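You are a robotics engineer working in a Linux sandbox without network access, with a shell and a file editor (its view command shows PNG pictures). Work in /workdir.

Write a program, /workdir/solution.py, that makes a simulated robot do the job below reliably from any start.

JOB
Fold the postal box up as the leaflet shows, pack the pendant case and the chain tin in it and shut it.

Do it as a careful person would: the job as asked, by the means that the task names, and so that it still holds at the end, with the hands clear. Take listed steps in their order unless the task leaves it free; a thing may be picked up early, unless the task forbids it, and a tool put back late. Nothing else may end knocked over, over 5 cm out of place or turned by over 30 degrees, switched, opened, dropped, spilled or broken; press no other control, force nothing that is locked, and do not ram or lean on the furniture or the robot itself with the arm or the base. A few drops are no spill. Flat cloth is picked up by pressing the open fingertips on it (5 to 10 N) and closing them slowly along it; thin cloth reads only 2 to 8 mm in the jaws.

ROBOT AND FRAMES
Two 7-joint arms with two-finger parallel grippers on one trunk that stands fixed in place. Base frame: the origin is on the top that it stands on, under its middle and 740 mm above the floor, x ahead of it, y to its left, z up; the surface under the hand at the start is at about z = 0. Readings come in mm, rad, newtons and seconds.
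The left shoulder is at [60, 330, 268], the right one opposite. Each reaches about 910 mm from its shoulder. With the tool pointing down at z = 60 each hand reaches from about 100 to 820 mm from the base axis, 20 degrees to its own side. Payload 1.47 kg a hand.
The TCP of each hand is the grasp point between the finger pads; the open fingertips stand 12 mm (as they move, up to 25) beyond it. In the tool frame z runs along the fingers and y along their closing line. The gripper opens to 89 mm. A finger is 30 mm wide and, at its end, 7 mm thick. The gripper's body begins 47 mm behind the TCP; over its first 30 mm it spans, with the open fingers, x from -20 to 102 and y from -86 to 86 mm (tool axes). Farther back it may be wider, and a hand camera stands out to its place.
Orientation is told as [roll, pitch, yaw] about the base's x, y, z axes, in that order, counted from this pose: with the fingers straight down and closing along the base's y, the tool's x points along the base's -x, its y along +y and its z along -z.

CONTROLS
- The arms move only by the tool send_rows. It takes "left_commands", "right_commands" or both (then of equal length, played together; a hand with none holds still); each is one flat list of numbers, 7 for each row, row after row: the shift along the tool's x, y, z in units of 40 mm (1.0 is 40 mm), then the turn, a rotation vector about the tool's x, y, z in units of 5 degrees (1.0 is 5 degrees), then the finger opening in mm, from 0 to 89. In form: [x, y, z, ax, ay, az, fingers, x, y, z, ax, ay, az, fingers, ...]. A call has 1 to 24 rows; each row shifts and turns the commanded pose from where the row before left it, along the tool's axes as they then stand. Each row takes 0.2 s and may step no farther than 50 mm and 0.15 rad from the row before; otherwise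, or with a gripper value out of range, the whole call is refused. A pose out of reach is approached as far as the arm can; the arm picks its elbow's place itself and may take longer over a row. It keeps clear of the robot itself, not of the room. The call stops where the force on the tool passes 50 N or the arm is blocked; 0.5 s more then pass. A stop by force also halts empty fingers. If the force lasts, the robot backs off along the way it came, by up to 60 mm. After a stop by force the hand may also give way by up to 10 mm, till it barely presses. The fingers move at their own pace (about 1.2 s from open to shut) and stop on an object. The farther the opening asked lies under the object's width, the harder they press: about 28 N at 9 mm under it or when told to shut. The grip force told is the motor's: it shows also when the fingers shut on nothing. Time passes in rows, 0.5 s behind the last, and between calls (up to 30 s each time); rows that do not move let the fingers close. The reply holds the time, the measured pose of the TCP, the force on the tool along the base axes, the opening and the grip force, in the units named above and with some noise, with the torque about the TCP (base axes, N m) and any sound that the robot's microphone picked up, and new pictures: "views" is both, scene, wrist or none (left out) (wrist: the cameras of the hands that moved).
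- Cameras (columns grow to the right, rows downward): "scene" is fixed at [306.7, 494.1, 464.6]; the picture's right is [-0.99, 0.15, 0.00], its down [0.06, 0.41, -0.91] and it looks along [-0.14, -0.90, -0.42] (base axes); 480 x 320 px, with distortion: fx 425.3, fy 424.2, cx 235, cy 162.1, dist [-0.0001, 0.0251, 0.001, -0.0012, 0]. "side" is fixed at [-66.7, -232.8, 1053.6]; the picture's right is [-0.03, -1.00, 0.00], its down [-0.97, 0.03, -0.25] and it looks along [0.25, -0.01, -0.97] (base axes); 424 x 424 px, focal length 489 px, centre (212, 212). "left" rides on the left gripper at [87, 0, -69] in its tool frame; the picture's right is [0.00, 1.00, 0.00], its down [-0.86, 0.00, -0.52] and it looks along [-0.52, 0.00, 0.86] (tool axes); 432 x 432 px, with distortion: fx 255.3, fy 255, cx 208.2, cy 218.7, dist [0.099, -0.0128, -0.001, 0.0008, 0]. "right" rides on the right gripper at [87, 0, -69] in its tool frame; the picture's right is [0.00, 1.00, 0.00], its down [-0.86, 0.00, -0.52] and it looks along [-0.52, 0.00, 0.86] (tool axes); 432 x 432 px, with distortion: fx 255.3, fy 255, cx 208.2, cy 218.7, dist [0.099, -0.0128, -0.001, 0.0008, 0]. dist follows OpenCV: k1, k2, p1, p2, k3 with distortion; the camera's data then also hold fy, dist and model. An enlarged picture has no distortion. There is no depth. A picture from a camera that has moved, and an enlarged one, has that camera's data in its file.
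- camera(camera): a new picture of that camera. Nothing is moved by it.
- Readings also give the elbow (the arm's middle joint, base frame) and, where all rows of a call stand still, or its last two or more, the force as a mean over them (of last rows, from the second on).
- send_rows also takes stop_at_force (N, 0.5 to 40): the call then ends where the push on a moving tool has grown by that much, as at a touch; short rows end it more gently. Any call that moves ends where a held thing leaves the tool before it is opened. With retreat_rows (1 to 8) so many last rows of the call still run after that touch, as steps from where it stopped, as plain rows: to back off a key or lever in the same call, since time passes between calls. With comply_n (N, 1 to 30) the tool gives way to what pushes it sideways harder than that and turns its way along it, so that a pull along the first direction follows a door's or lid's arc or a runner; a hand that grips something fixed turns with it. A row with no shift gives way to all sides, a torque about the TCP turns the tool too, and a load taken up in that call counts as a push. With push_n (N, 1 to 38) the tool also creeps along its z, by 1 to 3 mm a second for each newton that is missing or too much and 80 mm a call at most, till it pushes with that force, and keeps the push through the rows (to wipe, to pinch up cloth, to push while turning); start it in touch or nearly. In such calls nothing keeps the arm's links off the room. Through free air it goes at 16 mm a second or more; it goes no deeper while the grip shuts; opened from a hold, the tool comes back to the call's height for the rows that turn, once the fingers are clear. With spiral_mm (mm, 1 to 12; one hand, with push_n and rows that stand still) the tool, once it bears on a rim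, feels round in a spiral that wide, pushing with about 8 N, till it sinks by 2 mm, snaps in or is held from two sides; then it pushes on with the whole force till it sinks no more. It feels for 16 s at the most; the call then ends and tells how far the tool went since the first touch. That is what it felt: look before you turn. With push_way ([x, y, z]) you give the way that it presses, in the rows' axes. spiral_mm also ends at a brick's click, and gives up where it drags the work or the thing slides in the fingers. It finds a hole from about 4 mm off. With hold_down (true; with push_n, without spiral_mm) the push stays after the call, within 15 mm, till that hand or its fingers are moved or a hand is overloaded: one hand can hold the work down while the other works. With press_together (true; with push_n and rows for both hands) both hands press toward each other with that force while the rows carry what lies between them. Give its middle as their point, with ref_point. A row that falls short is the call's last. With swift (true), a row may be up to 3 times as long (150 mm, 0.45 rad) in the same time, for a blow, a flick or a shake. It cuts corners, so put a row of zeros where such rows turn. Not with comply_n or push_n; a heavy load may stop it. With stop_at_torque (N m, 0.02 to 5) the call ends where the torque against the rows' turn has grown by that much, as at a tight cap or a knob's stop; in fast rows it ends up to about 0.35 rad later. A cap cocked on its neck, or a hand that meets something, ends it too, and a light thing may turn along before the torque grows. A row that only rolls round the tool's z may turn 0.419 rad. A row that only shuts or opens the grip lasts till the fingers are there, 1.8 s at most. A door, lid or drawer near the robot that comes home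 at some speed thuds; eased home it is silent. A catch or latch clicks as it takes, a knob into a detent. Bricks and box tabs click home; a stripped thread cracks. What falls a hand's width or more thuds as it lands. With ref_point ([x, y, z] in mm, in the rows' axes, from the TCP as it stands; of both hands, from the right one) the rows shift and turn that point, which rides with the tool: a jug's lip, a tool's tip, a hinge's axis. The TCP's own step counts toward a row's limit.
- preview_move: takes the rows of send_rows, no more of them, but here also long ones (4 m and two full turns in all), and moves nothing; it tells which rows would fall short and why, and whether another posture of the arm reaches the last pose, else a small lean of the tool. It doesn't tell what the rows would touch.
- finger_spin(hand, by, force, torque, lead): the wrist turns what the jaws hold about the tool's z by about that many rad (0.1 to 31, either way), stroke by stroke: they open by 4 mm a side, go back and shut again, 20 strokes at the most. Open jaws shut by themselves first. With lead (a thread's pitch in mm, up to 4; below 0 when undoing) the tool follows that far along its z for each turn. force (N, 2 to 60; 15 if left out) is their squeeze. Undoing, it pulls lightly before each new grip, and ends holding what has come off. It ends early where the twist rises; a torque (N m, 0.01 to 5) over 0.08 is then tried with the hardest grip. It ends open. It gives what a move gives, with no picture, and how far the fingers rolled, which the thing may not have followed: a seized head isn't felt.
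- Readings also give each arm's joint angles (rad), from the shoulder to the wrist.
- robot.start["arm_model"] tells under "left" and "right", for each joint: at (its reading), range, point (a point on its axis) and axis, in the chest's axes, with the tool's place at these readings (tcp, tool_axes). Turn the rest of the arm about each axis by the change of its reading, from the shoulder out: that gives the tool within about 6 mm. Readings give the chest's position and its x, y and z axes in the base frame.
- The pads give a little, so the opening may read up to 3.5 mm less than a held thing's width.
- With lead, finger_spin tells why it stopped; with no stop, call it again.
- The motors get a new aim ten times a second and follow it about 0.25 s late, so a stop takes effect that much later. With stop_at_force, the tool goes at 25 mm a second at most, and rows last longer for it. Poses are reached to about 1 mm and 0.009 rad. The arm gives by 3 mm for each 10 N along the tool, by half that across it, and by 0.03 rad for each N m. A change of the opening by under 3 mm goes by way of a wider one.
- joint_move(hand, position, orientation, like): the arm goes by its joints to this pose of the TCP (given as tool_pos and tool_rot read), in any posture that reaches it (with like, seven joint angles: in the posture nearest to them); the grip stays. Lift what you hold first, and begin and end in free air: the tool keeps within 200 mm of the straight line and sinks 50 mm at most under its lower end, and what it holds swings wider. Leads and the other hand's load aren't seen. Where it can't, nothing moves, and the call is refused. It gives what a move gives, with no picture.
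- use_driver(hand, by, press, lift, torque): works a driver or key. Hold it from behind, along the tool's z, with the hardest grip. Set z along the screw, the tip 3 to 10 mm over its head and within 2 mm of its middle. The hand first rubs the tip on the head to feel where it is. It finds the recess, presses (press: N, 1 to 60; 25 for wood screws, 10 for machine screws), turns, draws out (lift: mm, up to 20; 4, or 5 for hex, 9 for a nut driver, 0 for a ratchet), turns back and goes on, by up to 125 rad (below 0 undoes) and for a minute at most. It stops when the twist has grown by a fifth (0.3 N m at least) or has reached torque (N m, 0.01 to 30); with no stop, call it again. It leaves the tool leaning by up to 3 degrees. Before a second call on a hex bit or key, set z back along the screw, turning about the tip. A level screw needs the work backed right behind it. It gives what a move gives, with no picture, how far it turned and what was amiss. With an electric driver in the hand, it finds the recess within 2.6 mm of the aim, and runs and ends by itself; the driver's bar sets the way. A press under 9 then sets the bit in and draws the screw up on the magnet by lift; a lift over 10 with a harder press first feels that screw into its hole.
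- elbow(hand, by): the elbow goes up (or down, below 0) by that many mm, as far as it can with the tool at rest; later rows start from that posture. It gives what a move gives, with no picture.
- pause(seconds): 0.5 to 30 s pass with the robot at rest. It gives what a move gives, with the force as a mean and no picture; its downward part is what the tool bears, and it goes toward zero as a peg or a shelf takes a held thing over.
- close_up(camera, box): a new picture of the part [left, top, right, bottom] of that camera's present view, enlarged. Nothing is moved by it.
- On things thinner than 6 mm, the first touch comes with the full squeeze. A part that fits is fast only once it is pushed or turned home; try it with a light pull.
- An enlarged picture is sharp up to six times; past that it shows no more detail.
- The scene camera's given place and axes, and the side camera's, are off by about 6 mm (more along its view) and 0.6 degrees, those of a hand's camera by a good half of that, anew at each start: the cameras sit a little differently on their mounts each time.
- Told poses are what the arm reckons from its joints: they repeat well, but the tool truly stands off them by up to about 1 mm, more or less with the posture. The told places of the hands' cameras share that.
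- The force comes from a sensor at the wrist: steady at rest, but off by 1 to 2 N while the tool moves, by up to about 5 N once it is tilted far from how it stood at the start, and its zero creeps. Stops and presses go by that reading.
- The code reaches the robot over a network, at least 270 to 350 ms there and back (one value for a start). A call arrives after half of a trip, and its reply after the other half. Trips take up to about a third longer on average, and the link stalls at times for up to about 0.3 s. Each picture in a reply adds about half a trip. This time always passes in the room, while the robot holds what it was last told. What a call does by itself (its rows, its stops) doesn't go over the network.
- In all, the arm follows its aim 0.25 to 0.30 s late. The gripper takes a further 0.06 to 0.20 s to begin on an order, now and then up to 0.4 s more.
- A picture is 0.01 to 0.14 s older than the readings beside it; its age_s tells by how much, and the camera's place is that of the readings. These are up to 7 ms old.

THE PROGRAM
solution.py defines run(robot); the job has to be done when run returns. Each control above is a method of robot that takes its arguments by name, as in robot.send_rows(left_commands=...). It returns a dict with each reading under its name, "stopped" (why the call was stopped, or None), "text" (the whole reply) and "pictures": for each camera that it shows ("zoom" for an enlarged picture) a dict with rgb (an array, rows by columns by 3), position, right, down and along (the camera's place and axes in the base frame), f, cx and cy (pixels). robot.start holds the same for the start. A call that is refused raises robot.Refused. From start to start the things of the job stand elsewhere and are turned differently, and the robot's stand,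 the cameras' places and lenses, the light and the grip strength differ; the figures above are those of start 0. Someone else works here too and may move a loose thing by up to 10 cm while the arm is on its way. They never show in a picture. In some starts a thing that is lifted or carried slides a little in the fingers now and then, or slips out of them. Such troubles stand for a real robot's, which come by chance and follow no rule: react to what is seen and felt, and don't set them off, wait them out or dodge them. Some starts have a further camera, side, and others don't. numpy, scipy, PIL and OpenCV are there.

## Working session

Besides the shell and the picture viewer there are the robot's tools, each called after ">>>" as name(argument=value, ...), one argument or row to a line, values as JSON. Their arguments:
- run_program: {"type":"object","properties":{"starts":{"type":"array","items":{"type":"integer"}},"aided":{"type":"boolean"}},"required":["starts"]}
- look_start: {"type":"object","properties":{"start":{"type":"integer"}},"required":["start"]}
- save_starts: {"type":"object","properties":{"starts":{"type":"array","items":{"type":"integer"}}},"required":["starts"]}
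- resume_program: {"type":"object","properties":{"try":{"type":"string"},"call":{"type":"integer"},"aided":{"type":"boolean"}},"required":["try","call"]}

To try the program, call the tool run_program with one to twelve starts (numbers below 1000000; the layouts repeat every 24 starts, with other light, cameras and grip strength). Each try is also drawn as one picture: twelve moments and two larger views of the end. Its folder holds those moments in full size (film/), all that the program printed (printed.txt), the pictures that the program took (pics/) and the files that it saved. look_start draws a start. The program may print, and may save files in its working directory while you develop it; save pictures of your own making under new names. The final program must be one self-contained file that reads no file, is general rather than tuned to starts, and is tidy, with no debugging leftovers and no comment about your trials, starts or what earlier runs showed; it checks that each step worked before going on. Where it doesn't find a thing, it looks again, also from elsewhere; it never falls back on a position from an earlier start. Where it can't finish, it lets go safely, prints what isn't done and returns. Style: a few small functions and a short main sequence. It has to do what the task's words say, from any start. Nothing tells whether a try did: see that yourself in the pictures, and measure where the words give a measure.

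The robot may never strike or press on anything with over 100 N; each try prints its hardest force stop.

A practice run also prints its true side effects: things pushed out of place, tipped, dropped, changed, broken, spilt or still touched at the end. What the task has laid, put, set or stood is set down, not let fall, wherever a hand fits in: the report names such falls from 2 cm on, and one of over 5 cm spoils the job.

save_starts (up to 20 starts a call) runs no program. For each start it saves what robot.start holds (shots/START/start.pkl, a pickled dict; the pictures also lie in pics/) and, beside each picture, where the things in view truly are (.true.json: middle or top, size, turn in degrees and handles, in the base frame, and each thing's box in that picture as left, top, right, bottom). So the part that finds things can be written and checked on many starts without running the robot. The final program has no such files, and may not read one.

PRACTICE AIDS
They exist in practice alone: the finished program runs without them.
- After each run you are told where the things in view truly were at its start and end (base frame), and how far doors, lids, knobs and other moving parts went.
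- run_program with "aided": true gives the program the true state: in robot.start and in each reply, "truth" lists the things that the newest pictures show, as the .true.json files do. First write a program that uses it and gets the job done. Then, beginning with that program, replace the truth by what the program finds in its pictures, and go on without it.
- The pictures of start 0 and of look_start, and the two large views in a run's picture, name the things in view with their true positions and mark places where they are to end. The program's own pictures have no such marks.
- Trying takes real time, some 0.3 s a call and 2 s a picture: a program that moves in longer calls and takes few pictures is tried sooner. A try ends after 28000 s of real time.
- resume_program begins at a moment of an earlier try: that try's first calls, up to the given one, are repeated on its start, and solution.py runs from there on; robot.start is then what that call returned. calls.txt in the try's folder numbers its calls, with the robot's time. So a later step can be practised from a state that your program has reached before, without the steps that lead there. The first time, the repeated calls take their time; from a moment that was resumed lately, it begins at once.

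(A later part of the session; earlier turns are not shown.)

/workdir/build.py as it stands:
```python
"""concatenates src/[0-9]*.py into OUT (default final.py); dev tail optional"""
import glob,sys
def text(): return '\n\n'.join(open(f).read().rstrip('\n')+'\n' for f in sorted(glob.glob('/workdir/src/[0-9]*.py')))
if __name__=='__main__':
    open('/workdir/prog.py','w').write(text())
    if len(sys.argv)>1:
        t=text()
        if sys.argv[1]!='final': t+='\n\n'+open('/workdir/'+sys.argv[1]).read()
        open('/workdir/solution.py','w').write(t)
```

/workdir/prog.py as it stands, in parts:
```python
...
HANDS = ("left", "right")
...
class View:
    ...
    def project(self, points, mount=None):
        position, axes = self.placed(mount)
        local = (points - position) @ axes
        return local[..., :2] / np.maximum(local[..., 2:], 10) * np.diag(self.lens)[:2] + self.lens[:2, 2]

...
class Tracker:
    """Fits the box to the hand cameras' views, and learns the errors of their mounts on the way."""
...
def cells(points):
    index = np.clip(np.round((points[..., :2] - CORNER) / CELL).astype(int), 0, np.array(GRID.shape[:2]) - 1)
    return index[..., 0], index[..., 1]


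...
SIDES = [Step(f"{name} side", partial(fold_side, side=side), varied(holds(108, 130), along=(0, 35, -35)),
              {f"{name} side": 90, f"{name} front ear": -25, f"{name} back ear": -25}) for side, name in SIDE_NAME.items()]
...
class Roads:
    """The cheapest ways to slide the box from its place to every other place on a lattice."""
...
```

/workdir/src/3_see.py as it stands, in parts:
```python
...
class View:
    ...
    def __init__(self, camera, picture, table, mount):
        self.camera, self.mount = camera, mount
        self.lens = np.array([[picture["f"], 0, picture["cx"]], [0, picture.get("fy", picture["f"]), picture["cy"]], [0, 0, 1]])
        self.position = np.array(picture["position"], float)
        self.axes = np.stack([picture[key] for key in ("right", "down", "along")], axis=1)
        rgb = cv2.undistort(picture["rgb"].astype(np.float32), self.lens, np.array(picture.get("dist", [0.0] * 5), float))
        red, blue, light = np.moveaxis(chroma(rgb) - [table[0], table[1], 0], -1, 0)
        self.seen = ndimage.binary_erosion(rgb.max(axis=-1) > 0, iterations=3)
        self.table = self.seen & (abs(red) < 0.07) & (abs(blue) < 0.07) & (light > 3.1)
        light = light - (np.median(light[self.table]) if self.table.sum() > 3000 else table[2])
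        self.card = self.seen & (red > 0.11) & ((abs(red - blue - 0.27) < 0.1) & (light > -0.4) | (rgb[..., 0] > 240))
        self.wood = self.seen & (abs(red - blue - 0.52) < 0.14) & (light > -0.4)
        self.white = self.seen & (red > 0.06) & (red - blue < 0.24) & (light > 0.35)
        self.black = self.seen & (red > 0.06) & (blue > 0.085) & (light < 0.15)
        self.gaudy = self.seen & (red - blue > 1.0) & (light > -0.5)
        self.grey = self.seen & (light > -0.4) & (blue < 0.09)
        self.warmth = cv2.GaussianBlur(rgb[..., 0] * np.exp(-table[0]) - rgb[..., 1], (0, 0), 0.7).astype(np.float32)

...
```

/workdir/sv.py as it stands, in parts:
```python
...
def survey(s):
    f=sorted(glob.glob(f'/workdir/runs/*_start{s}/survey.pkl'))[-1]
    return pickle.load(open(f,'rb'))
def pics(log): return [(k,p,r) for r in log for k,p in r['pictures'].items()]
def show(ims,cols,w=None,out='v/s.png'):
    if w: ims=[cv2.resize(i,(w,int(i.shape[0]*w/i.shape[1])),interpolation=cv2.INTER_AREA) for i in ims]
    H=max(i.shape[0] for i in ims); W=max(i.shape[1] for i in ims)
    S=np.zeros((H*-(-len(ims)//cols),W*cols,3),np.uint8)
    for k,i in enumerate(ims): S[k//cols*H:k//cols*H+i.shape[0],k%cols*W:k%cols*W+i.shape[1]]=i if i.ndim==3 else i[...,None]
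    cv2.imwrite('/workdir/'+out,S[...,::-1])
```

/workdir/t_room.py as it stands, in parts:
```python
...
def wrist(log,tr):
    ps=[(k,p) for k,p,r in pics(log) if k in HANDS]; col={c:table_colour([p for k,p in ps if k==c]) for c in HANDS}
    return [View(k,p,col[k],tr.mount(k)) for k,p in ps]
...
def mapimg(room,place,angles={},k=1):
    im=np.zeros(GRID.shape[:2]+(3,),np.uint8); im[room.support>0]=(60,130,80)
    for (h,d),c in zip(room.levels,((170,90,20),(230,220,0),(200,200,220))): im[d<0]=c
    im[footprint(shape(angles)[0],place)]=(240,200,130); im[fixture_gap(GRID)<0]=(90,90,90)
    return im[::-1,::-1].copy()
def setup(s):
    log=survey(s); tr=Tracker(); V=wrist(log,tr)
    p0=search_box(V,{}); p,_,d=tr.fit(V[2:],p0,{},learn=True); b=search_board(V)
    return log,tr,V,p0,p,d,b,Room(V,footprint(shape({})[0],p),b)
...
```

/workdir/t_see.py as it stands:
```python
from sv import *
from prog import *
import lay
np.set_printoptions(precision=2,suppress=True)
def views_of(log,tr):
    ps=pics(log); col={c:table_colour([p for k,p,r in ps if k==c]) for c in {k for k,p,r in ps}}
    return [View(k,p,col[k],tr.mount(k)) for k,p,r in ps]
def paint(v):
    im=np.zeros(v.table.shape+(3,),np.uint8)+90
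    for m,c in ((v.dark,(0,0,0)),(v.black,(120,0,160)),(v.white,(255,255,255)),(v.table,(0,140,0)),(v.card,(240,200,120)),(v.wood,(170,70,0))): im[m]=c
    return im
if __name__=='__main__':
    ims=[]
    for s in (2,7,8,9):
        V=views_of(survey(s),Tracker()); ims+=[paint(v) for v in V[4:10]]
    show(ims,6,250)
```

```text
truly, at the end (base frame, mm): postal box middle [168.0, 151.0, 2.0], turned -90.0 degrees; pendant case middle [86.0, -155.0, 19.0], turned 75.0 degrees; postal box inside top [170.0, 151.0, 3.0], turned -90.0 degrees; chain tin middle [177.0, -180.0, 18.0], turned 75.0 degrees; postal box left lid wing middle [361.0, 251.0, 2.0], turned to 0.0 degrees (shut 90.0, open 0.0); postal box left back ear middle [266.0, 262.0, 2.0], turned to 0.0 degrees (shut 90.0, open 0.0); postal box back wall middle [266.0, 150.0, 2.0], turned to -0.0 degrees (shut 90.0, open 0.0); postal box lid middle [358.0, 150.0, 2.0], turned to 0.0 degrees (shut 90.0, open 0.0); postal box left side middle [169.0, 263.0, 2.0], turned to -0.0 degrees (shut 90.0, open 0.0); postal box lid flap middle [445.0, 150.0, 2.0], turned to 0.0 degrees (shut 90.0, open 0.0); postal box leaflet middle [574.0, 122.0, 133.0], turned -100.0 degrees; order board middle [131.0, -167.0, 5.0], turned 75.0 degrees; postal box right lid wing middle [360.0, 49.0, 2.0], turned to 0.0 degrees (shut 90.0, open 0.0); postal box right back ear middle [264.0, 38.0, 2.0], turned to 0.0 degrees (shut 90.0, open 0.0); postal box right side middle [168.0, 39.0, 2.0], turned to -0.0 degrees (shut 90.0, open 0.0); postal box left front ear middle [71.0, 263.0, 2.0], turned to -0.0 degrees (shut 90.0, open 0.0)
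truly, parts that move: postal box left lid wing turns from 90 (shut) to 0 (open) degrees: 0 at the start, 0 to 0 on the way, 0 at the end; postal box left back ear turns from 90 (shut) to 0 (open) degrees: 0 at the start, 0 to 0 on the way, 0 at the end; postal box lid turns from 90 (shut) to 0 (open) degrees: 0 at the start, 0 to 0 on the way, 0 at the end; postal box lid flap turns from 90 (shut) to 0 (open) degrees: 0 at the start, 0 to 0 on the way, 0 at the end; postal box back wall turns from 90 (shut) to 0 (open) degrees: -0 at the start, -0 to -0 on the way, -0 at the end; postal box right lid wing turns from 90 (shut) to 0 (open) degrees: 0 at the start, 0 to 0 on the way, 0 at the end; postal box left side turns from 90 (shut) to 0 (open) degrees: -0 at the start, -0 to -0 on the way, -0 at the end; postal box right back ear turns from 90 (shut) to 0 (open) degrees: 0 at the start, 0 to 0 on the way, 0 at the end

start 23: the program ran to its end; ended at 21 s after 14 calls; force stops 0; side effects: none; picture: runs/034_start23/film.png
truly, at the start (base frame, mm): postal box middle [166.0, 152.0, 2.0], turned -56.0 degrees; pendant case middle [208.0, -199.0, 19.0], turned 28.0 degrees; postal box inside top [167.0, 153.0, 3.0], turned -56.0 degrees; chain tin middle [253.0, -281.0, 18.0], turned 28.0 degrees; postal box leaflet middle [595.0, 187.0, 133.0], turned -95.0 degrees; postal box right lid wing middle [381.0, 178.0, 2.0], turned to 0.0 degrees (shut 90.0, open 0.0); postal box lid flap middle [394.0, 309.0, 2.0], turned to 0.0 degrees (shut 90.0, open 0.0); postal box lid middle [322.0, 260.0, 2.0], turned to 0.0 degrees (shut 90.0, open 0.0); postal box right back ear middle [309.0, 115.0, 2.0], turned to 0.0 degrees (shut 90.0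, open 0.0); postal box back wall middle [246.0, 208.0, 2.0], turned to -0.0 degrees (shut 90.0, open 0.0); postal box left lid wing middle [267.0, 345.0, 2.0], turned to 0.0 degrees (shut 90.0, open 0.0); order board middle [231.0, -240.0, 5.0], turned 28.0 degrees; postal box right side middle [229.0, 60.0, 2.0], turned to -0.0 degrees (shut 90.0, open 0.0); postal box left back ear middle [182.0, 300.0, 2.0], turned to 0.0 degrees (shut 90.0, open 0.0); postal box right front ear middle [149.0, 5.0, 2.0], turned to -0.0 degrees (shut 90.0, open 0.0); postal box left side middle [102.0, 245.0, 2.0], turned to -0.0 degrees (shut 90.0, open 0.0)
truly, at the end (base frame, mm): postal box middle [166.0, 152.0, 2.0], turned -56.0 degrees; pendant case middle [208.0, -199.0, 19.0], turned 28.0 degrees; postal box inside top [167.0, 153.0, 3.0], turned -56.0 degrees; chain tin middle [253.0, -281.0, 18.0], turned 28.0 degrees; postal box lid middle [322.0, 260.0, 2.0], turned to 0.0 degrees (shut 90.0, open 0.0); order board middle [231.0, -240.0, 5.0], turned 28.0 degrees; postal box back wall middle [246.0, 208.0, 2.0], turned to -0.0 degrees (shut 90.0, open 0.0); postal box right lid wing middle [381.0, 178.0, 2.0], turned to 0.0 degrees (shut 90.0, open 0.0); postal box right back ear middle [309.0, 115.0, 2.0], turned to 0.0 degrees (shut 90.0, open 0.0); postal box lid flap middle [394.0, 309.0, 2.0], turned to 0.0 degrees (shut 90.0, open 0.0); postal box left lid wing middle [267.0, 345.0, 2.0], turned to 0.0 degrees (shut 90.0, open 0.0); postal box left back ear middle [182.0, 300.0, 2.0], turned to 0.0 degrees (shut 90.0, open 0.0); postal box leaflet middle [595.0, 187.0, 133.0], turned -95.0 degrees; postal box right side middle [229.0, 60.0, 2.0], turned to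 -0.0 degrees (shut 90.0, open 0.0); postal box left side middle [102.0, 245.0, 2.0], turned to -0.0 degrees (shut 90.0, open 0.0); postal box front wall middle [85.0, 97.0, 2.0], turned to -0.0 degrees (shut 90.0, open 0.0)
truly, parts that move: postal box right lid wing turns from 90 (shut) to 0 (open) degrees: 0 at the start, 0 to 0 on the way, 0 at the end; postal box lid flap turns from 90 (shut) to 0 (open) degrees: 0 at the start, 0 to 0 on the way, 0 at the end; postal box lid turns from 90 (shut) to 0 (open) degrees: 0 at the start, 0 to 0 on the way, 0 at the end; postal box right back ear turns from 90 (shut) to 0 (open) degrees: 0 at the start, 0 to 0 on the way, 0 at the end; postal box back wall turns from 90 (shut) to 0 (open) degrees: -0 at the start, -0 to -0 on the way, -0 at the end; postal box left lid wing turns from 90 (shut) to 0 (open) degrees: 0 at the start, 0 to 0 on the way, 0 at the end; postal box right side turns from 90 (shut) to 0 (open) degrees: -0 at the start, -0 to -0 on the way, -0 at the end; postal box left back ear turns from 90 (shut) to 0 (open) degrees: 0 at the start, 0 to 0 on the way, 0 at the end

start 12: the program ran to its end; ended at 20 s after 14 calls; force stops 0; side effects: none; picture: runs/034_start12/film.png
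truly, at the start (base frame, mm): postal box middle [132.0, 172.0, 2.0], turned -98.0 degrees; pendant case middle [241.0, -149.0, 19.0], turned -75.0 degrees; postal box inside top [134.0, 172.0, 3.0], turned -98.0 degrees; chain tin middle [150.0, -173.0, 18.0], turned -75.0 degrees; postal box left lid wing middle [337.0, 244.0, 2.0], turned to 0.0 degrees (shut 90.0, open 0.0); postal box leaflet middle [587.0, 235.0, 133.0], turned -84.0 degrees; postal box left back ear middle [244.0, 269.0, 2.0], turned to 0.0 degrees (shut 90.0, open 0.0); postal box right lid wing middle [308.0, 44.0, 2.0], turned to 0.0 degrees (shut 90.0, open 0.0); postal box lid middle [319.0, 145.0, 2.0], turned to 0.0 degrees (shut 90.0, open 0.0); postal box lid flap middle [406.0, 132.0, 2.0], turned to 0.0 degrees (shut 90.0, open 0.0); postal box back wall middle [228.0, 158.0, 2.0], turned to -0.0 degrees (shut 90.0, open 0.0); order board middle [195.0, -161.0, 5.0], turned -75.0 degrees; postal box left side middle [149.0, 283.0, 2.0], turned to -0.0 degrees (shut 90.0, open 0.0); postal box right back ear middle [211.0, 47.0, 2.0], turned to 0.0 degrees (shut 90.0, open 0.0)
truly, at the end (base frame, mm): postal box middle [132.0, 172.0, 2.0], turned -98.0 degrees; pendant case middle [241.0, -149.0, 19.0], turned -75.0 degrees; postal box inside top [134.0, 172.0, 3.0], turned -98.0 degrees; chain tin middle [150.0, -173.0, 18.0], turned -75.0 degrees; postal box left lid wing middle [337.0, 244.0, 2.0], turned to 0.0 degrees (shut 90.0, open 0.0); postal box left back ear middle [244.0, 269.0, 2.0], turned to 0.0 degrees (shut 90.0, open 0.0); postal box lid middle [319.0, 145.0, 2.0], turned to 0.0 degrees (shut 90.0, open 0.0); postal box back wall middle [228.0, 158.0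, 2.0], turned to -0.0 degrees (shut 90.0, open 0.0); order board middle [195.0, -161.0, 5.0], turned -75.0 degrees; postal box lid flap middle [406.0, 132.0, 2.0], turned to 0.0 degrees (shut 90.0, open 0.0); postal box leaflet middle [587.0, 235.0, 133.0], turned -84.0 degrees; postal box left side middle [149.0, 283.0, 2.0], turned to -0.0 degrees (shut 90.0, open 0.0); postal box right lid wing middle [308.0, 44.0, 2.0], turned to 0.0 degrees (shut 90.0, open 0.0); postal box right back ear middle [211.0, 47.0, 2.0], turned to 0.0 degrees (shut 90.0, open 0.0); postal box right side middle [116.0, 61.0, 2.0], turned to -0.0 degrees (shut 90.0, open 0.0); postal box front wall middle [36.0, 187.0, 2.0], turned to -0.0 degrees (shut 90.0, open 0.0)
truly, parts that move: postal box left lid wing turns from 90 (shut) to 0 (open) degrees: 0 at the start, 0 to 0 on the way, 0 at the end; postal box left back ear turns from 90 (shut) to 0 (open) degrees: 0 at the start, 0 to 0 on the way, 0 at the end; postal box right lid wing turns from 90 (shut) to 0 (open) degrees: 0 at the start, 0 to 0 on the way, 0 at the end; postal box lid turns from 90 (shut) to 0 (open) degrees: 0 at the start, 0 to 0 on the way, 0 at the end; postal box lid flap turns from 90 (shut) to 0 (open) degrees: 0 at the start, 0 to 0 on the way, 0 at the end; postal box back wall turns from 90 (shut) to 0 (open) degrees: -0 at the start, -0 to -0 on the way, -0 at the end; postal box left side turns from 90 (shut) to 0 (open) degrees: -0 at the start, -0 to -0 on the way, -0 at the end; postal box right back ear turns from 90 (shut) to 0 (open) degrees: 0 at the start, 0 to 0 on the way, 0 at the end
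```

```bash
cd /workdir; cat v/plan.txt; pgrep -f t_plan | head; export OMP_NUM_THREADS=1 OPENBLAS_NUM_THREADS=1; python3 t_room.py 12 13 14 15 16 17 18 19 20 21 22 23 | cut -c1-110
```

```text
1 40 s 
   drag[('r', 4)]->[164. 179. -79.] m14 c326 (1+2s) rs:r21 
   shift[('l', 12)]->[264. 199.   3.] m14 c581 (1+5s) ls:r20 rfe:r22 rbe:l18 
   shift[('l', 8)]->[384. 339. 356.] m14 c666 (2+3s) lfe:r36 lbe:l19 fw:r34 
   shift[('l', 12)]->[324. 119. 363.] m14 c708 (3+3s) iw:r16 flap:l21 
   shift[('r', 11)]->[164. 159. 648.] m14 c534 (4+4s) lw:l21 rw:r16 
   shift[('r', 12)]->[324. 179. 731.] m14 c550 (4+1s) bw:l26 lid:l24 le:l82
0 60 s 
   drag[('l', 4)]->[ 154. -149. -100.] m14 c283 (1+4s) ls:l26 
   shift[('l', 24)]->[254.  -9.  87.] m14 c961 (2+17s) rs:l21 lfe:l28 rfe:r23 lbe:l16 rbe:r16 
   shift[('r', 8)]->[314. 131. 117.] m14 c442 (3+3s) fw:l17 iw:l19 lw:r22 
   shift[('l', 16)]->[314. -89. 365.] m14 c655 (5+11s) rw:l29 flap:l16 bw:l18 
   shift[('r', 24)]->[ 334. -189.  537.] m14 c841 (6+1s) lid:r20 le:l74
2 61 s 
   drag[('r', 5)]->[176. 127. 114.] m14 c303 (1+12s) ls:r26 
   shift[('r', 7)]->[276.   7. 452.] m14 c564 (2+17s) rs:l21 lfe:l37 lbe:l34 rbe:r29 rfe:r28 
   shift[('r', 5)]->[216.  87. 804.] m14 c448 (3+2s) fw:r26 iw:r23 flap:l15 
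   shift[('l', 14)]->[256.  47. 894.] m14 c648 (4+7s) rw:l31 lw:r16 bw:r26 
   shift[('r', 11)]->[196.  47. 969.] m9 c638 (3+1s) lid:r9 le:l32
3 45 s rs:r23 
   shift[('r', 11)]->[256. 176.  -2.] m14 c660 (9+9s) ls:r24 rfe:r34 rbe:l23 
   shift[('l', 17)]->[236. 216. 118.] m14 c815 (2+5s) lfe:l24 lbe:r21 fw:l26 iw:l14 
   shift[('l', 13)]->[196. 416. 208.] m14 c630 (5+6s) flap:r29 rw:r28 lw:l26 
   shift[('l', 24)]->[316. 156. 365.] m14 c1066 (4+1s) bw:l29 lid:l29 le:l82
4 38 s 
   drag[('r', 4)]->[173. 175. -87.] m14 c274 (1+2s) rs:r17 
   shift[('l', 13)]->[273. 195.   3.] m14 c572 (1+8s) ls:r25 rfe:r34 rbe:l26 
   shift[('l', 8)]->[393. 335. 356.] m14 c652 (2+4s) lfe:r37 lbe:l24 fw:r37 
   shift[('r', 5)]->[313. 255. 371.] m14 c580 (3+2s) iw:r24 flap:l25 
   shift[('r', 14)]->[193. 155. 633.] m14 c631 (4+4s) rw:r40 lw:l27 
   shift[('r', 13)]->[313. 115. 723.] m14 c590 (4+1s) bw:l28 lid:l25 le:l85
5 46 s rs:r11 
   shift[('l', 9)]->[256. 169.  -2.] m14 c557 (8+10s) ls:r26 rfe:r33 rbe:l23 
   shift[('l', 17)]->[216. 209. 118.] m14 c820 (2+4s) lbe:r24 lfe:l22 fw:l24 
   shift[('l', 11)]->[276. 409. 193.] m14 c560 (3+2s) iw:l15 flap:r33 rw:r16 
   shift[('l', 13), ('r', 8)]->[236. 249. 313.] m14 c1017 (4+3s) lw:l22 bw:l18 
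   shift[('r', 8)]->[316. 189. 366.] m14 c661 (6+1s) lid:l25 le:l82
6 42 s 
   drag[('l', 36)]->[237. 430. -89.] m14 c707 (1+1s) ls:l14 
   shift[('l', 19)]->[317. 410. 143.] m14 c876 (1+7s) rs:l21 lbe:r21 lfe:l18 
   shift[('l', 21)]->[237. 330. 353.] m14 c1022 (2+3s) rfe:r34 rbe:l23 
   shift[('l', 20)]->[377. 410. 496.] m14 c823 (2+1s) fw:l35 iw:l16 flap:r14 
   shift[('l', 8)]->[517. 410. 818.] m14 c463 (4+4s) lw:r41 rw:l24 
   shift[('l', 14)]->[ 277.  310. 1103.] m14 c656 (4+1s) bw:l26 
   shift[('r', 4)]->[ 317.  250. 1448.] m14 c332 (7+1s) lid:l21 le:l66
7 34 s rs:r18 
   shift[('r', 30)]->[ 424. -201.  194.] m14 c1111 (1+10s) ls:r24 rfe:l31 lbe:r20 rbe:r19 
   shift[('l', 31)]->[284. 399. 194.] m14 c937 (3+4s) lfe:l54 fw:l26 iw:l16 flap:r35 rw:r18 
   shift[('l', 18)]->[364.  59. 546.] m14 c638 (6+4s) lw:l26 bw:r28 lid:r23 le:l82
8 38 s rs:r18 
   shift[('l', 9)]->[253. 172.  -3.] m14 c552 (1+7s) ls:r26 rfe:r32 rbe:l19 
   shift[('l', 10)]->[373. 352.  -3.] m14 c809 (2+3s) lfe:r28 lbe:l14 fw:r35 
   shift[('r', 7)]->[333. 232.   5.] m14 c642 (3+2s) iw:r14 flap:l28 
   shift[('r', 14)]->[173.  92. 275.] m14 c644 (4+5s) rw:r29 lw:l25 
   shift[('r', 13)]->[313. 112. 365.] m14 c578 (4+1s) bw:l26 lid:l25 le:l79
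9 40 s 
   drag[('r', 9)]->[ 180.   60. -113.] m14 c357 (1+3s) ls:l22 
   shift[('r', 29)]->[260.  20.  97.] m14 c988 (2+13s) rs:l22 lfe:l31 rfe:r26 lbe:l21 rbe:r19 
   shift[('r', 14)]->[360.  80. 359.] m14 c585 (3+3s) fw:r28 iw:r16 flap:l25 rw:l22 
   shift[('r', 9)]->[260. 240. 667.] m14 c505 (6+4s) lw:l23 bw:l22 lid:l19 le:r35
10 38 s 
   drag[('r', 8)]->[177. 218.  -1.] m9 c322 (1+2s) rs:l9 
   shift[('r', 13)]->[257. 198.  89.] m14 c603 (1+5s) ls:r22 lfe:l30 lbe:r15 
   shift[('r', 13)]->[257. 238. 359.] m14 c566 (2+3s) rfe:r33 rbe:l20 fw:r16 
   shift[('r', 4), ('r', 2)]->[317. 158. 366.] m14 c592 (3+2s) iw:r22 flap:l20 
   shift[('r', 6), ('r', 10)]->[157. 158. 629.] m14 c845 (4+4s) rw:r34 lw:l24 
   shift[('l', 14)]->[317. 118. 726.] m14 c821 (4+1s) bw:l21 lid:l25 le:l69
11 39 s ls:r8 
   shift[('r', 16)]->[252.  18.  92.] m14 c650 (2+11s) rs:l21 rfe:r19 rbe:r17 lfe:l14 
   shift[('l', 18)]->[372. 358. 130.] m14 c690 (3+3s) lbe:r21 fw:l38 iw:l16 flap:r22 
   shift[('l', 8)]->[512. 378. 460.] m14 c425 (5+5s) lw:r64 rw:l22 
   shift[('l', 19)]->[312. 118. 722.] m14 c779 (5+1s) bw:l25 lid:l23 le:l84
12 coarse [ 0.02  3.61 -1.53] fit [2.38 0.75 0.12] 1.07 board [1. 1.] 0.0 m [ 0.9  1.  -1.7 -0.3  0.   0.2 -0.Traceback (most recent call last):
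  File "/workdir/t_room.py", line 28, in <module>
    t0=time.time(); log,tr,V,p0,p,d,b,room=setup(s); T=tru(log); tp=boxpose(T); tb=T['order board']
                                           ~~~~~^^^
  File "/workdir/t_room.py", line 23, in setup
    p0=search_box(V,{}); p,_,d=tr.fit(V[2:],p0,{},learn=True); b=search_board(V)
                               ~~~~~~^^^^^^^^^^^^^^^^^^^^^^^^
  File "/workdir/prog.py", line 395, in fit
    edges = [find_edges(view, state[12:15], now, reach) for view in views]
             ~~~~~~~~~~^^^^^^^^^^^^^^^^^^^^^^^^^^^^^^^^
  File "/workdir/prog.py", line 335, in find_edges
    pixels, ahead, face = (view.project(to_base(place, points + step)) for step in (0, directions, normals * CARD / 2))
    ^^^^^^^^^^^^^^^^^^^
  File "/workdir/prog.py", line 335, in <genexpr>
    pixels, ahead, face = (view.project(to_base(place, points + step)) for step in (0, directions, normals * CARD / 2))
                                        ~~~~~~~^^^^^^^^^^^^^^^^^^^^^^
  File "/workdir/prog.py", line 60, in to_base
    return points @ np.swapaxes(turn(UP, place[..., 2]), -1, -2) + shift[..., None, :]
                                         ~~~~~^^^^^^^^
IndexError: index 2 is out of bounds for axis 0 with size 1
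```

```bash
cd /workdir; export OMP_NUM_THREADS=1 OPENBLAS_NUM_THREADS=1; cat > t_v.py <<'E'
from t_room import *
def paint(v):
    im=np.zeros(v.table.shape+(3,),np.uint8)+90
    for m,c in ((v.black,(120,0,160)),(v.white,(255,255,255)),(v.table,(0,140,0)),(v.card,(240,200,120)),(v.wood,(170,70,0))): im[m]=c
    return im
if __name__=='__main__':
    ims=[]
    for s in map(int,sys.argv[1:]):
        log=survey(s); V=wrist(log,Tracker()); ps=[p['rgb'] for k,p,r in pics(log) if k in HANDS]
        ims+=ps[2:]+[paint(v) for v in V[2:]]
    show(ims,6,240)
E
python3 t_v.py 13 20
```

```text
(no output)
```

View /workdir/v/s.png

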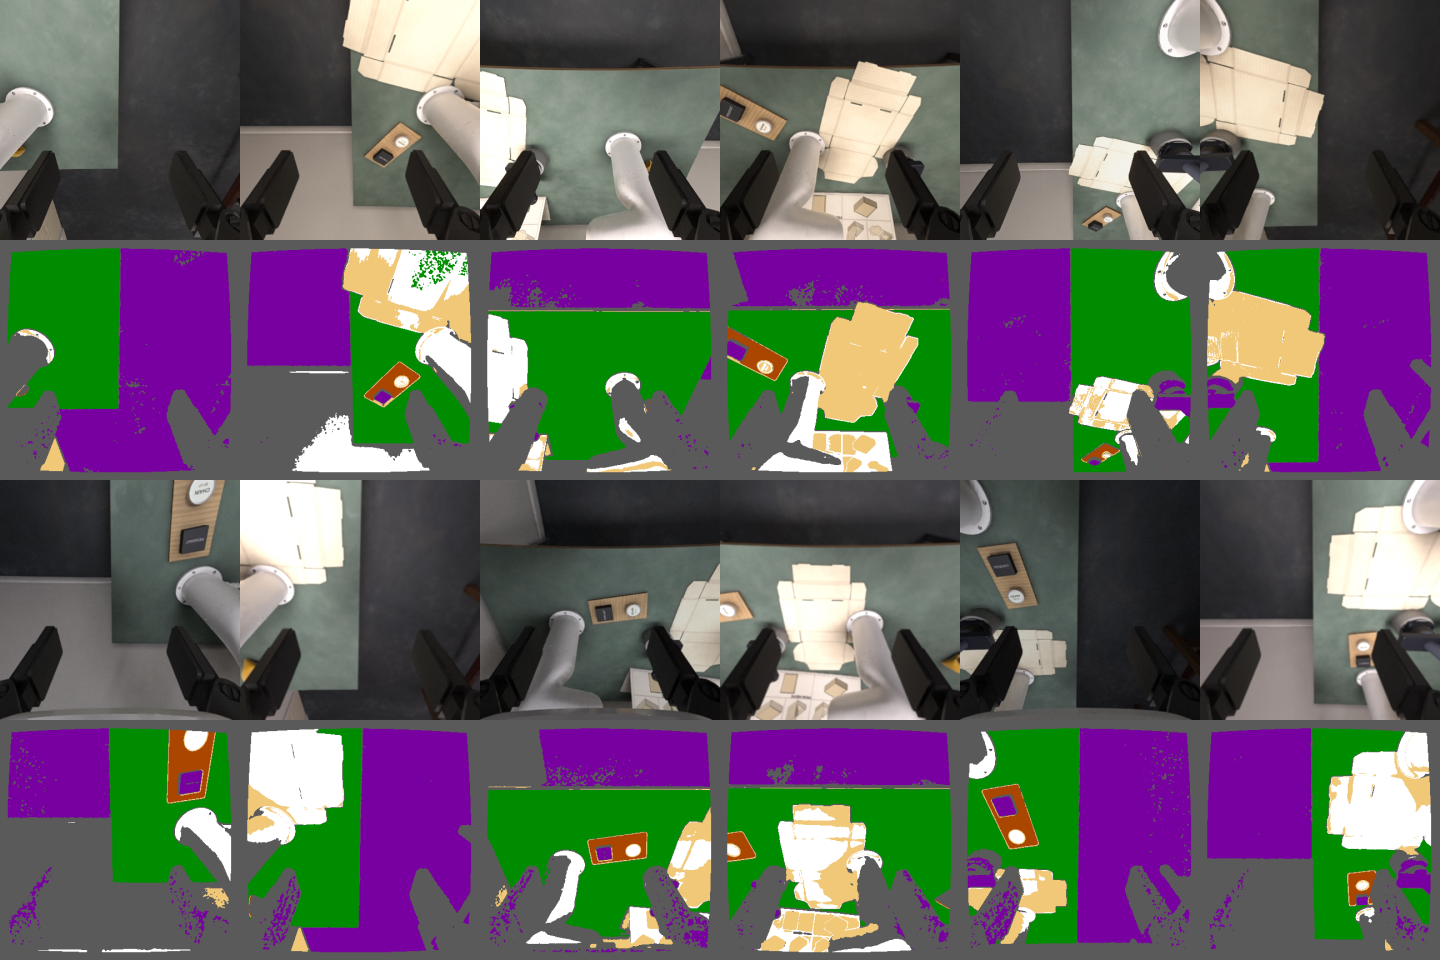

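```bash
cd /workdir; export OMP_NUM_THREADS=1 OPENBLAS_NUM_THREADS=1; python3 - <<'E'
p='src/3_see.py'; t=open(p).read()
t=t.replace("""        self.table = self.seen & (abs(red) < 0.07) & (abs(blue) < 0.07) & (light > 3.1)
""","""        burnt = rgb[..., 0] > 240
        self.table = self.seen & (abs(red) < 0.07) & (abs(blue) < 0.07) & (light > 3.1) & ~burnt
""")
t=t.replace("& (light > -0.4) | (rgb[..., 0] > 240))","& (light > -0.4) | burnt)")
t=t.replace("(red - blue < 0.24) & (light > 0.35)","(red - blue < 0.2) & (light > 0.35) & ~burnt")
open(p,'w').write(t)
E
python3 build.py; python3 t_room.py 12 13 14 15 16 17 18 19 20 21 22 23 | grep coarse | cut -c1-100
```

```text
12 coarse [ 4.02  3.61 -1.53] fit [2.32 0.79 0.11] 1.07 board [1. 1.] 0.0 m [ 0.8  1.  -1.6 -0.3  0.
13 coarse [-1.    4.4  -0.14] fit [ 0.34  0.79 -0.  ] 1.47 board [-3.  2.] 0.0 m [ 2.  -0.2 -2.1  0.
14 coarse [-0.41 -0.36 -0.85] fit [ 0.67 -0.39 -0.39] 0.8 board [1. 1.] -1.0 m [-0.9  0.7 -1.  -0.2 
15 coarse [-1.67  0.94 -1.38] fit [-0.33 -1.35 -0.05] 0.99 board [ 3. -1.] 0.0 m [ 0.6  0.4  3.3 -0.
16 coarse [-3.    3.96 -2.01] fit [-0.41  0.49 -0.06] 0.96 board [ 1. -2.] 3.0 m [-1.2  0.9 -1.5 -0.
17 coarse [2.02 0.57 1.08] fit [ 1.47  1.04 -0.24] 0.85 board [-2. -2.] 0.0 m [ 0.6  0.4  0.2 -0.1  
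18 coarse [-2.2   2.24 -1.49] fit [-0.68  0.7  -0.4 ] 0.97 board [ 1. -2.] 1.0 m [ 0.8  2.3 -1.6 -0.
19 coarse [0.67 0.39 1.42] fit [-0.15 -0.34 -0.17] 0.74 board [0. 6.] 2.0 m [-0.5 -2.2 -3.1  0.1 -0.
20 coarse [-2.35  0.22  0.9 ] fit [ 2.23  0.4  -0.24] 1.85 board [2. 1.] 0.0 m [ 1.2  0.3 -3.8 -0.1 
21 coarse [-5.34  3.61  0.84] fit [-0.99  1.46 -0.16] 1.26 board [1. 2.] 0.0 m [ 1.2 -0.9  1.6  0.  
22 coarse [-4.35 -2.77  0.21] fit [-0.54 -1.82 -0.04] 0.91 board [ 1. -1.] 0.0 m [ 0.7 -0.2  3.9  0.
23 coarse [-1.9  -0.37  0.48] fit [ 0.85  1.21 -0.12] 0.87 board [1. 0.] -1.0 m [ 0.7  1.  -5.6 -0.1
```

View /workdir/v/s.png

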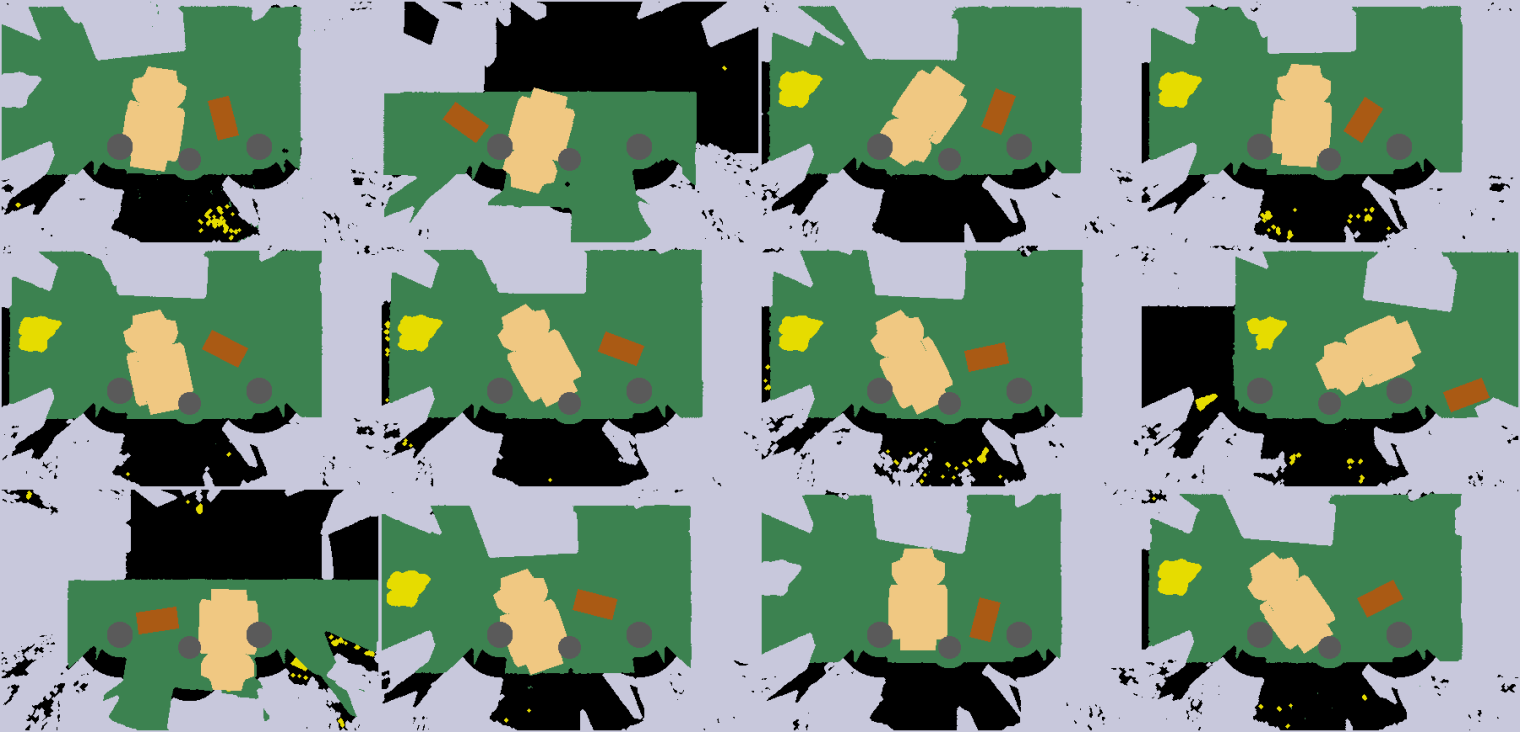

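```bash
cd /workdir; export OMP_NUM_THREADS=1 OPENBLAS_NUM_THREADS=1; timeout 570 python3 t_plan.py 12 13 14 15 16 17 18 19 20 21 22 23 2>&1 | tr -d '\n' | sed 's/  */ /g; s/ ([0-9]*+[0-9]*s)//g; s/\(le:[lr][0-9]*\)/\1\n/g; s/\(STUCK[^]]*]\)/\1\n/g; s/shift//g'
```

```text
12 13 s STUCK ['right side', 'left side']
14 40 s rs:l27 [('r', 6)]->[269. 16. 93.] m14 c389 ls:r25 lbe:l22 rbe:r20 rfe:r18 lfe:l16 [('r', 13)]->[329. 76. 363.] m14 c563 fw:r27 iw:r18 flap:l22 [('r', 14)]->[169. 76. 633.] m14 c685 rw:r38 lw:l26 [('r', 13)]->[309. 116. 723.] m14 c677 bw:l26 lid:l24 le:l8413
 57 s drag[('r', 14)]->[255. 6. 75.] m14 c517 rs:l22 ls:r22 rbe:r29 [('r', 3)]->[275. -14. 90.] m14 c356 rfe:r27 lfe:l23 lbe:l19 [('l', 6)]->[ 195. -114. 90.] m14 c483 fw:l20 iw:l18 flap:r20 [('l', 13)]->[255. -34. 368.] m14 c598 lw:r25 rw:l19 bw:l18 [('r', 16)]->[175. 66. 615.] m9 c924 lid:r9 le:l3116
 35 s drag[('l', 28)]->[249. 391. -78.] m14 c568 rs:r25 ls:l19 [('r', 26)]->[269. 91. 102.] m14 c1140 rfe:l23 lbe:l18 lfe:l17 [('r', 13)]->[309. 231. 372.] m14 c570 rbe:l31 fw:r25 iw:r23 flap:l22 [('l', 9)]->[369. 71. 394.] m14 c450 lw:r27 rw:l21 [('l', 5)]->[329. 111. 724.] m14 c358 bw:l40 lid:l27 le:l8715
 45 s drag[('r', 5)]->[189. 94. -94.] m14 c311 rs:r17 [('r', 13)]->[289. 154. -4.] m14 c688 ls:r26 rfe:r34 rbe:l26 [('r', 18)]->[249. 234. 124.] m14 c657 lbe:r26 lfe:l19 fw:l31 iw:l17 [('l', 13)]->[209. 434. 214.] m14 c594 flap:r39 rw:r32 lw:l29 [('l', 26)]->[329. 134. 364.] m14 c967 bw:l33 lid:l32 le:l8517
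 45 s rs:r23 [('l', 22)]->[299. 60. 96.] m14 c767 ls:r31 lbe:l28 rbe:r26 lfe:l22 rfe:l19 [('r', 13)]->[339. 180. 366.] m14 c563 fw:r54 iw:r26 flap:l23 [('r', 12)]->[259. -40. 366.] m14 c498 lw:r27 rw:l16 bw:l30 [('r', 6)]->[359. -20. 719.] m14 c365 lid:l25 le:l8018
 45 s drag[('l', 25)]->[276. 388. -64.] m14 c635 rs:r33 ls:l22 [('l', 9)]->[276. 288. -11.] m14 c693 rfe:r28 rbe:l27 [('l', 11), ('r', 9)]->[256. 248. 124.] m14 c915 lbe:r26 lfe:l24 fw:l19 [('l', 10)]->[316. 348. 191.] m14 c503 iw:l24 flap:r38 [('l', 7)]->[196. 448. 221.] m14 c439 rw:r37 lw:l30 [('l', 24)]->[336. 168. 364.] m14 c1031 bw:l28 lid:l28 le:l8320
 17 s drag[('l', 10), ('r', 12)]->[ 247. -374. 89.] m14 c2911 ls:r18 rs:l16 [('r', 23)]->[ 247. -354. 344.] m14 c1869 rbe:l23 rfe:r15 [('r', 12), ('r', 22)]->[ 247. -354. 531.] m14 c2296 lfe:l27 lbe:r24 fw:l36 [('r', 2)]->[ 247. -354. 884.] m9 c270 iw:l12 [('r', 7), ('r', 20)]->[ 187. -494. 1056.] m14 c1311 flap:l29 rw:r28 STUCK ['left wing']
21 7 s drag[('l', 35)]->[218. 456. -71.] m14 c970 ls:l22 STUCK ['right side']
19 51 s drag[('r', 14)]->[ 247. -107. 23.] m14 c370 ls:l29 rs:l26 [('l', 17)]->[367. 53. 263.] m14 c690 rbe:l29 rfe:l23 lfe:r20 lbe:l14 fw:r24 iw:r19 lw:l13 [('r', 14)]->[ 327. -207. 346.] m14 c619 flap:l20 rw:l15 bw:l21 lid:l16 le:l7122
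 49 s rs:r10 [('r', 15)]->[248. 149. -0.] m14 c789 ls:r22 rfe:r27 rbe:l17 [('l', 13)]->[388. 369. -0.] m14 c739 lfe:r31 lbe:l26 fw:r38 [('l', 24)]->[288. 389. 187.] m14 c925 iw:l17 flap:r25 rw:r17 [('l', 26)]->[288. -31. 367.] m14 c970 lw:r27 bw:l26 [('r', 6)]->[328. 69. 720.] m14 c366 lid:l26 le:l6723
 49 s drag[('r', 5)]->[197. 114. -56.] m14 c293 rs:r27 [('l', 21)]->[277. 34. 94.] m14 c739 ls:r29 lbe:l20 rfe:r17 lfe:l17 rbe:r12 [('r', 15)]->[357. 74. 192.] m14 c863 fw:l22 iw:l15 flap:r26 lw:r14 [('r', 5)]->[377. 134. 544.] m14 c403 rw:l21 bw:r26 [('r', 5)]->[337. 54. 544.] m14 c374 lid:r24 le:l82
```

```bash
cd /workdir; export OMP_NUM_THREADS=1 OPENBLAS_NUM_THREADS=1; cat t_dbg.py; cat > t_d2.py <<'E'
from t_room import *
np.set_printoptions(precision=0,suppress=True)
def pic(s,place,angles,steps,least=3):
    log,tr,V,p0,p,d,b,room=setup(s)
    place=p if place is None else np.array(place,float)
    roads=Roads(room,place,angles,least); im=mapimg(room,place,angles)[::-1,::-1].copy()
    ok=np.isfinite(roads.cost)
    for P,c in ((roads.places,(255,0,0)),(roads.places[ok],(0,0,255))):
        i,j=cells(P); im[i,j]=c
    print(s,'places',len(ok),'reachable',ok.sum(),'yaws',sorted({int(y%360) for y in roads.places[ok][:,2]}))
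    return cv2.resize(im[::-1,::-1][20:230,40:400],None,fx=2,fy=2,interpolation=0)
ims=[pic(12,None,{},SIDES),pic(21,(218,456,-71),SIDES[1].result,SIDES),pic(21,None,{},SIDES),pic(20,None,{},SIDES)]
show(ims,2)
E
python3 t_d2.py
```

```text
from t_plan import *
ims=[]
for s in map(int,sys.argv[1:]):
    log,tr,V,p0,place,d,b,room=setup(s); t=time.time()
    roads=Roads(room,place,{},3); im=mapimg(room,place); ok=np.isfinite(roads.cost)
    print(s,place,room.box_gap(place,{}),len(ok),ok.sum(),time.time()-t)
    def dot(P,c):
        i,j=cells(P); im[::-1,::-1][i,j]=c
    dot(roads.places,(255,0,0)); dot(roads.places[ok],(0,0,255))
    for st in SIDES:
        sl,_=step_slack(room,st,{},roads.places,3,25); print(st.name,(sl>=3).sum(),(sl[ok]>=3).sum(),sl[ok].max())
        for d in ((4,0,0),(0,4,0),(4,4,0)): dot(roads.places[sl>=3]+d,(255,255,255) if st is SIDES[0] else (0,255,255))
    ims.append(cv2.resize(im[20:260,40:410],None,fx=2,fy=2,interpolation=cv2.INTER_NEAREST))
show(ims,3,500)
12 places 424 reachable 424 yaws [261]
21 places 4100 reachable 107 yaws [251, 259, 266, 274, 281, 289, 296, 304, 311, 319, 326]
21 places 361 reachable 256 yaws [289]
20 places 2557 reachable 2245 yaws [88]
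```

View /workdir/v/s.png

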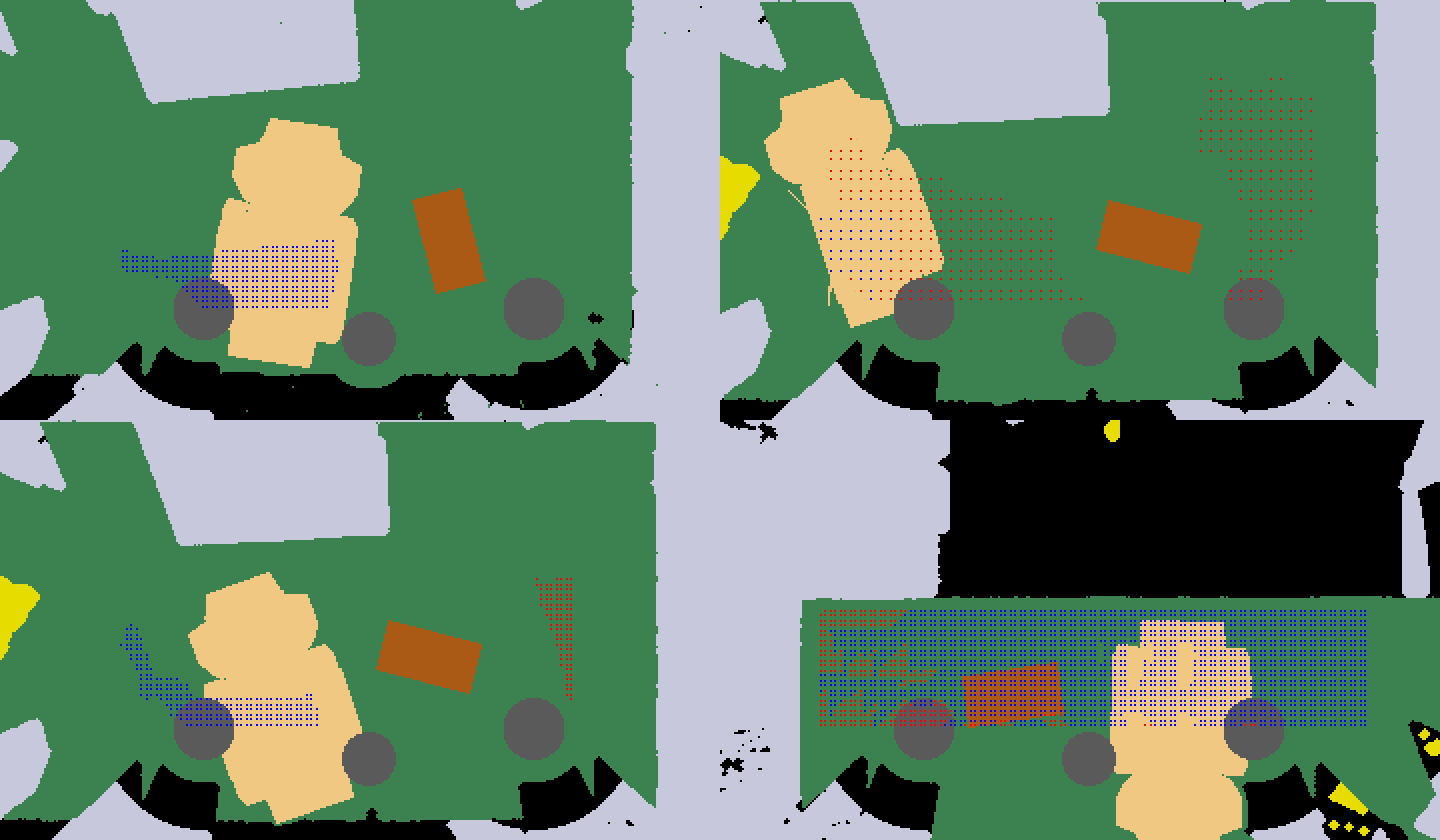

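```bash
cd /workdir
export OMP_NUM_THREADS=1 OPENBLAS_NUM_THREADS=1; cat > t_i.py <<'E'
from t_v import *
ims=[];ms=[]
for s in (0,3,7,9,13,14,19,20,2,16):
    log=survey(s); V=wrist(log,Tracker()); ps=[p for k,p,r in pics(log) if k in HANDS]; b=np.array(tru(log)['order board']['centre'])
    best=max(zip(V,ps),key=lambda vp:(vp[0].wood.sum()))
    v,p=best; c=v.project(b).astype(int); c=np.clip(c,75,356); sl=(slice(c[1]-75,c[1]+75),slice(c[0]-75,c[0]+75))
    ims.append(cv2.resize(cv2.undistort(p['rgb'],v.lens,np.array(p['dist']))[sl],None,fx=2,fy=2)); ms.append(cv2.resize(paint(v)[sl],None,fx=2,fy=2,interpolation=0))
show(ims[:5]+ms[:5]+ims[5:]+ms[5:],5,260)
E
python3 t_i.py
```

```text
(no output)
```

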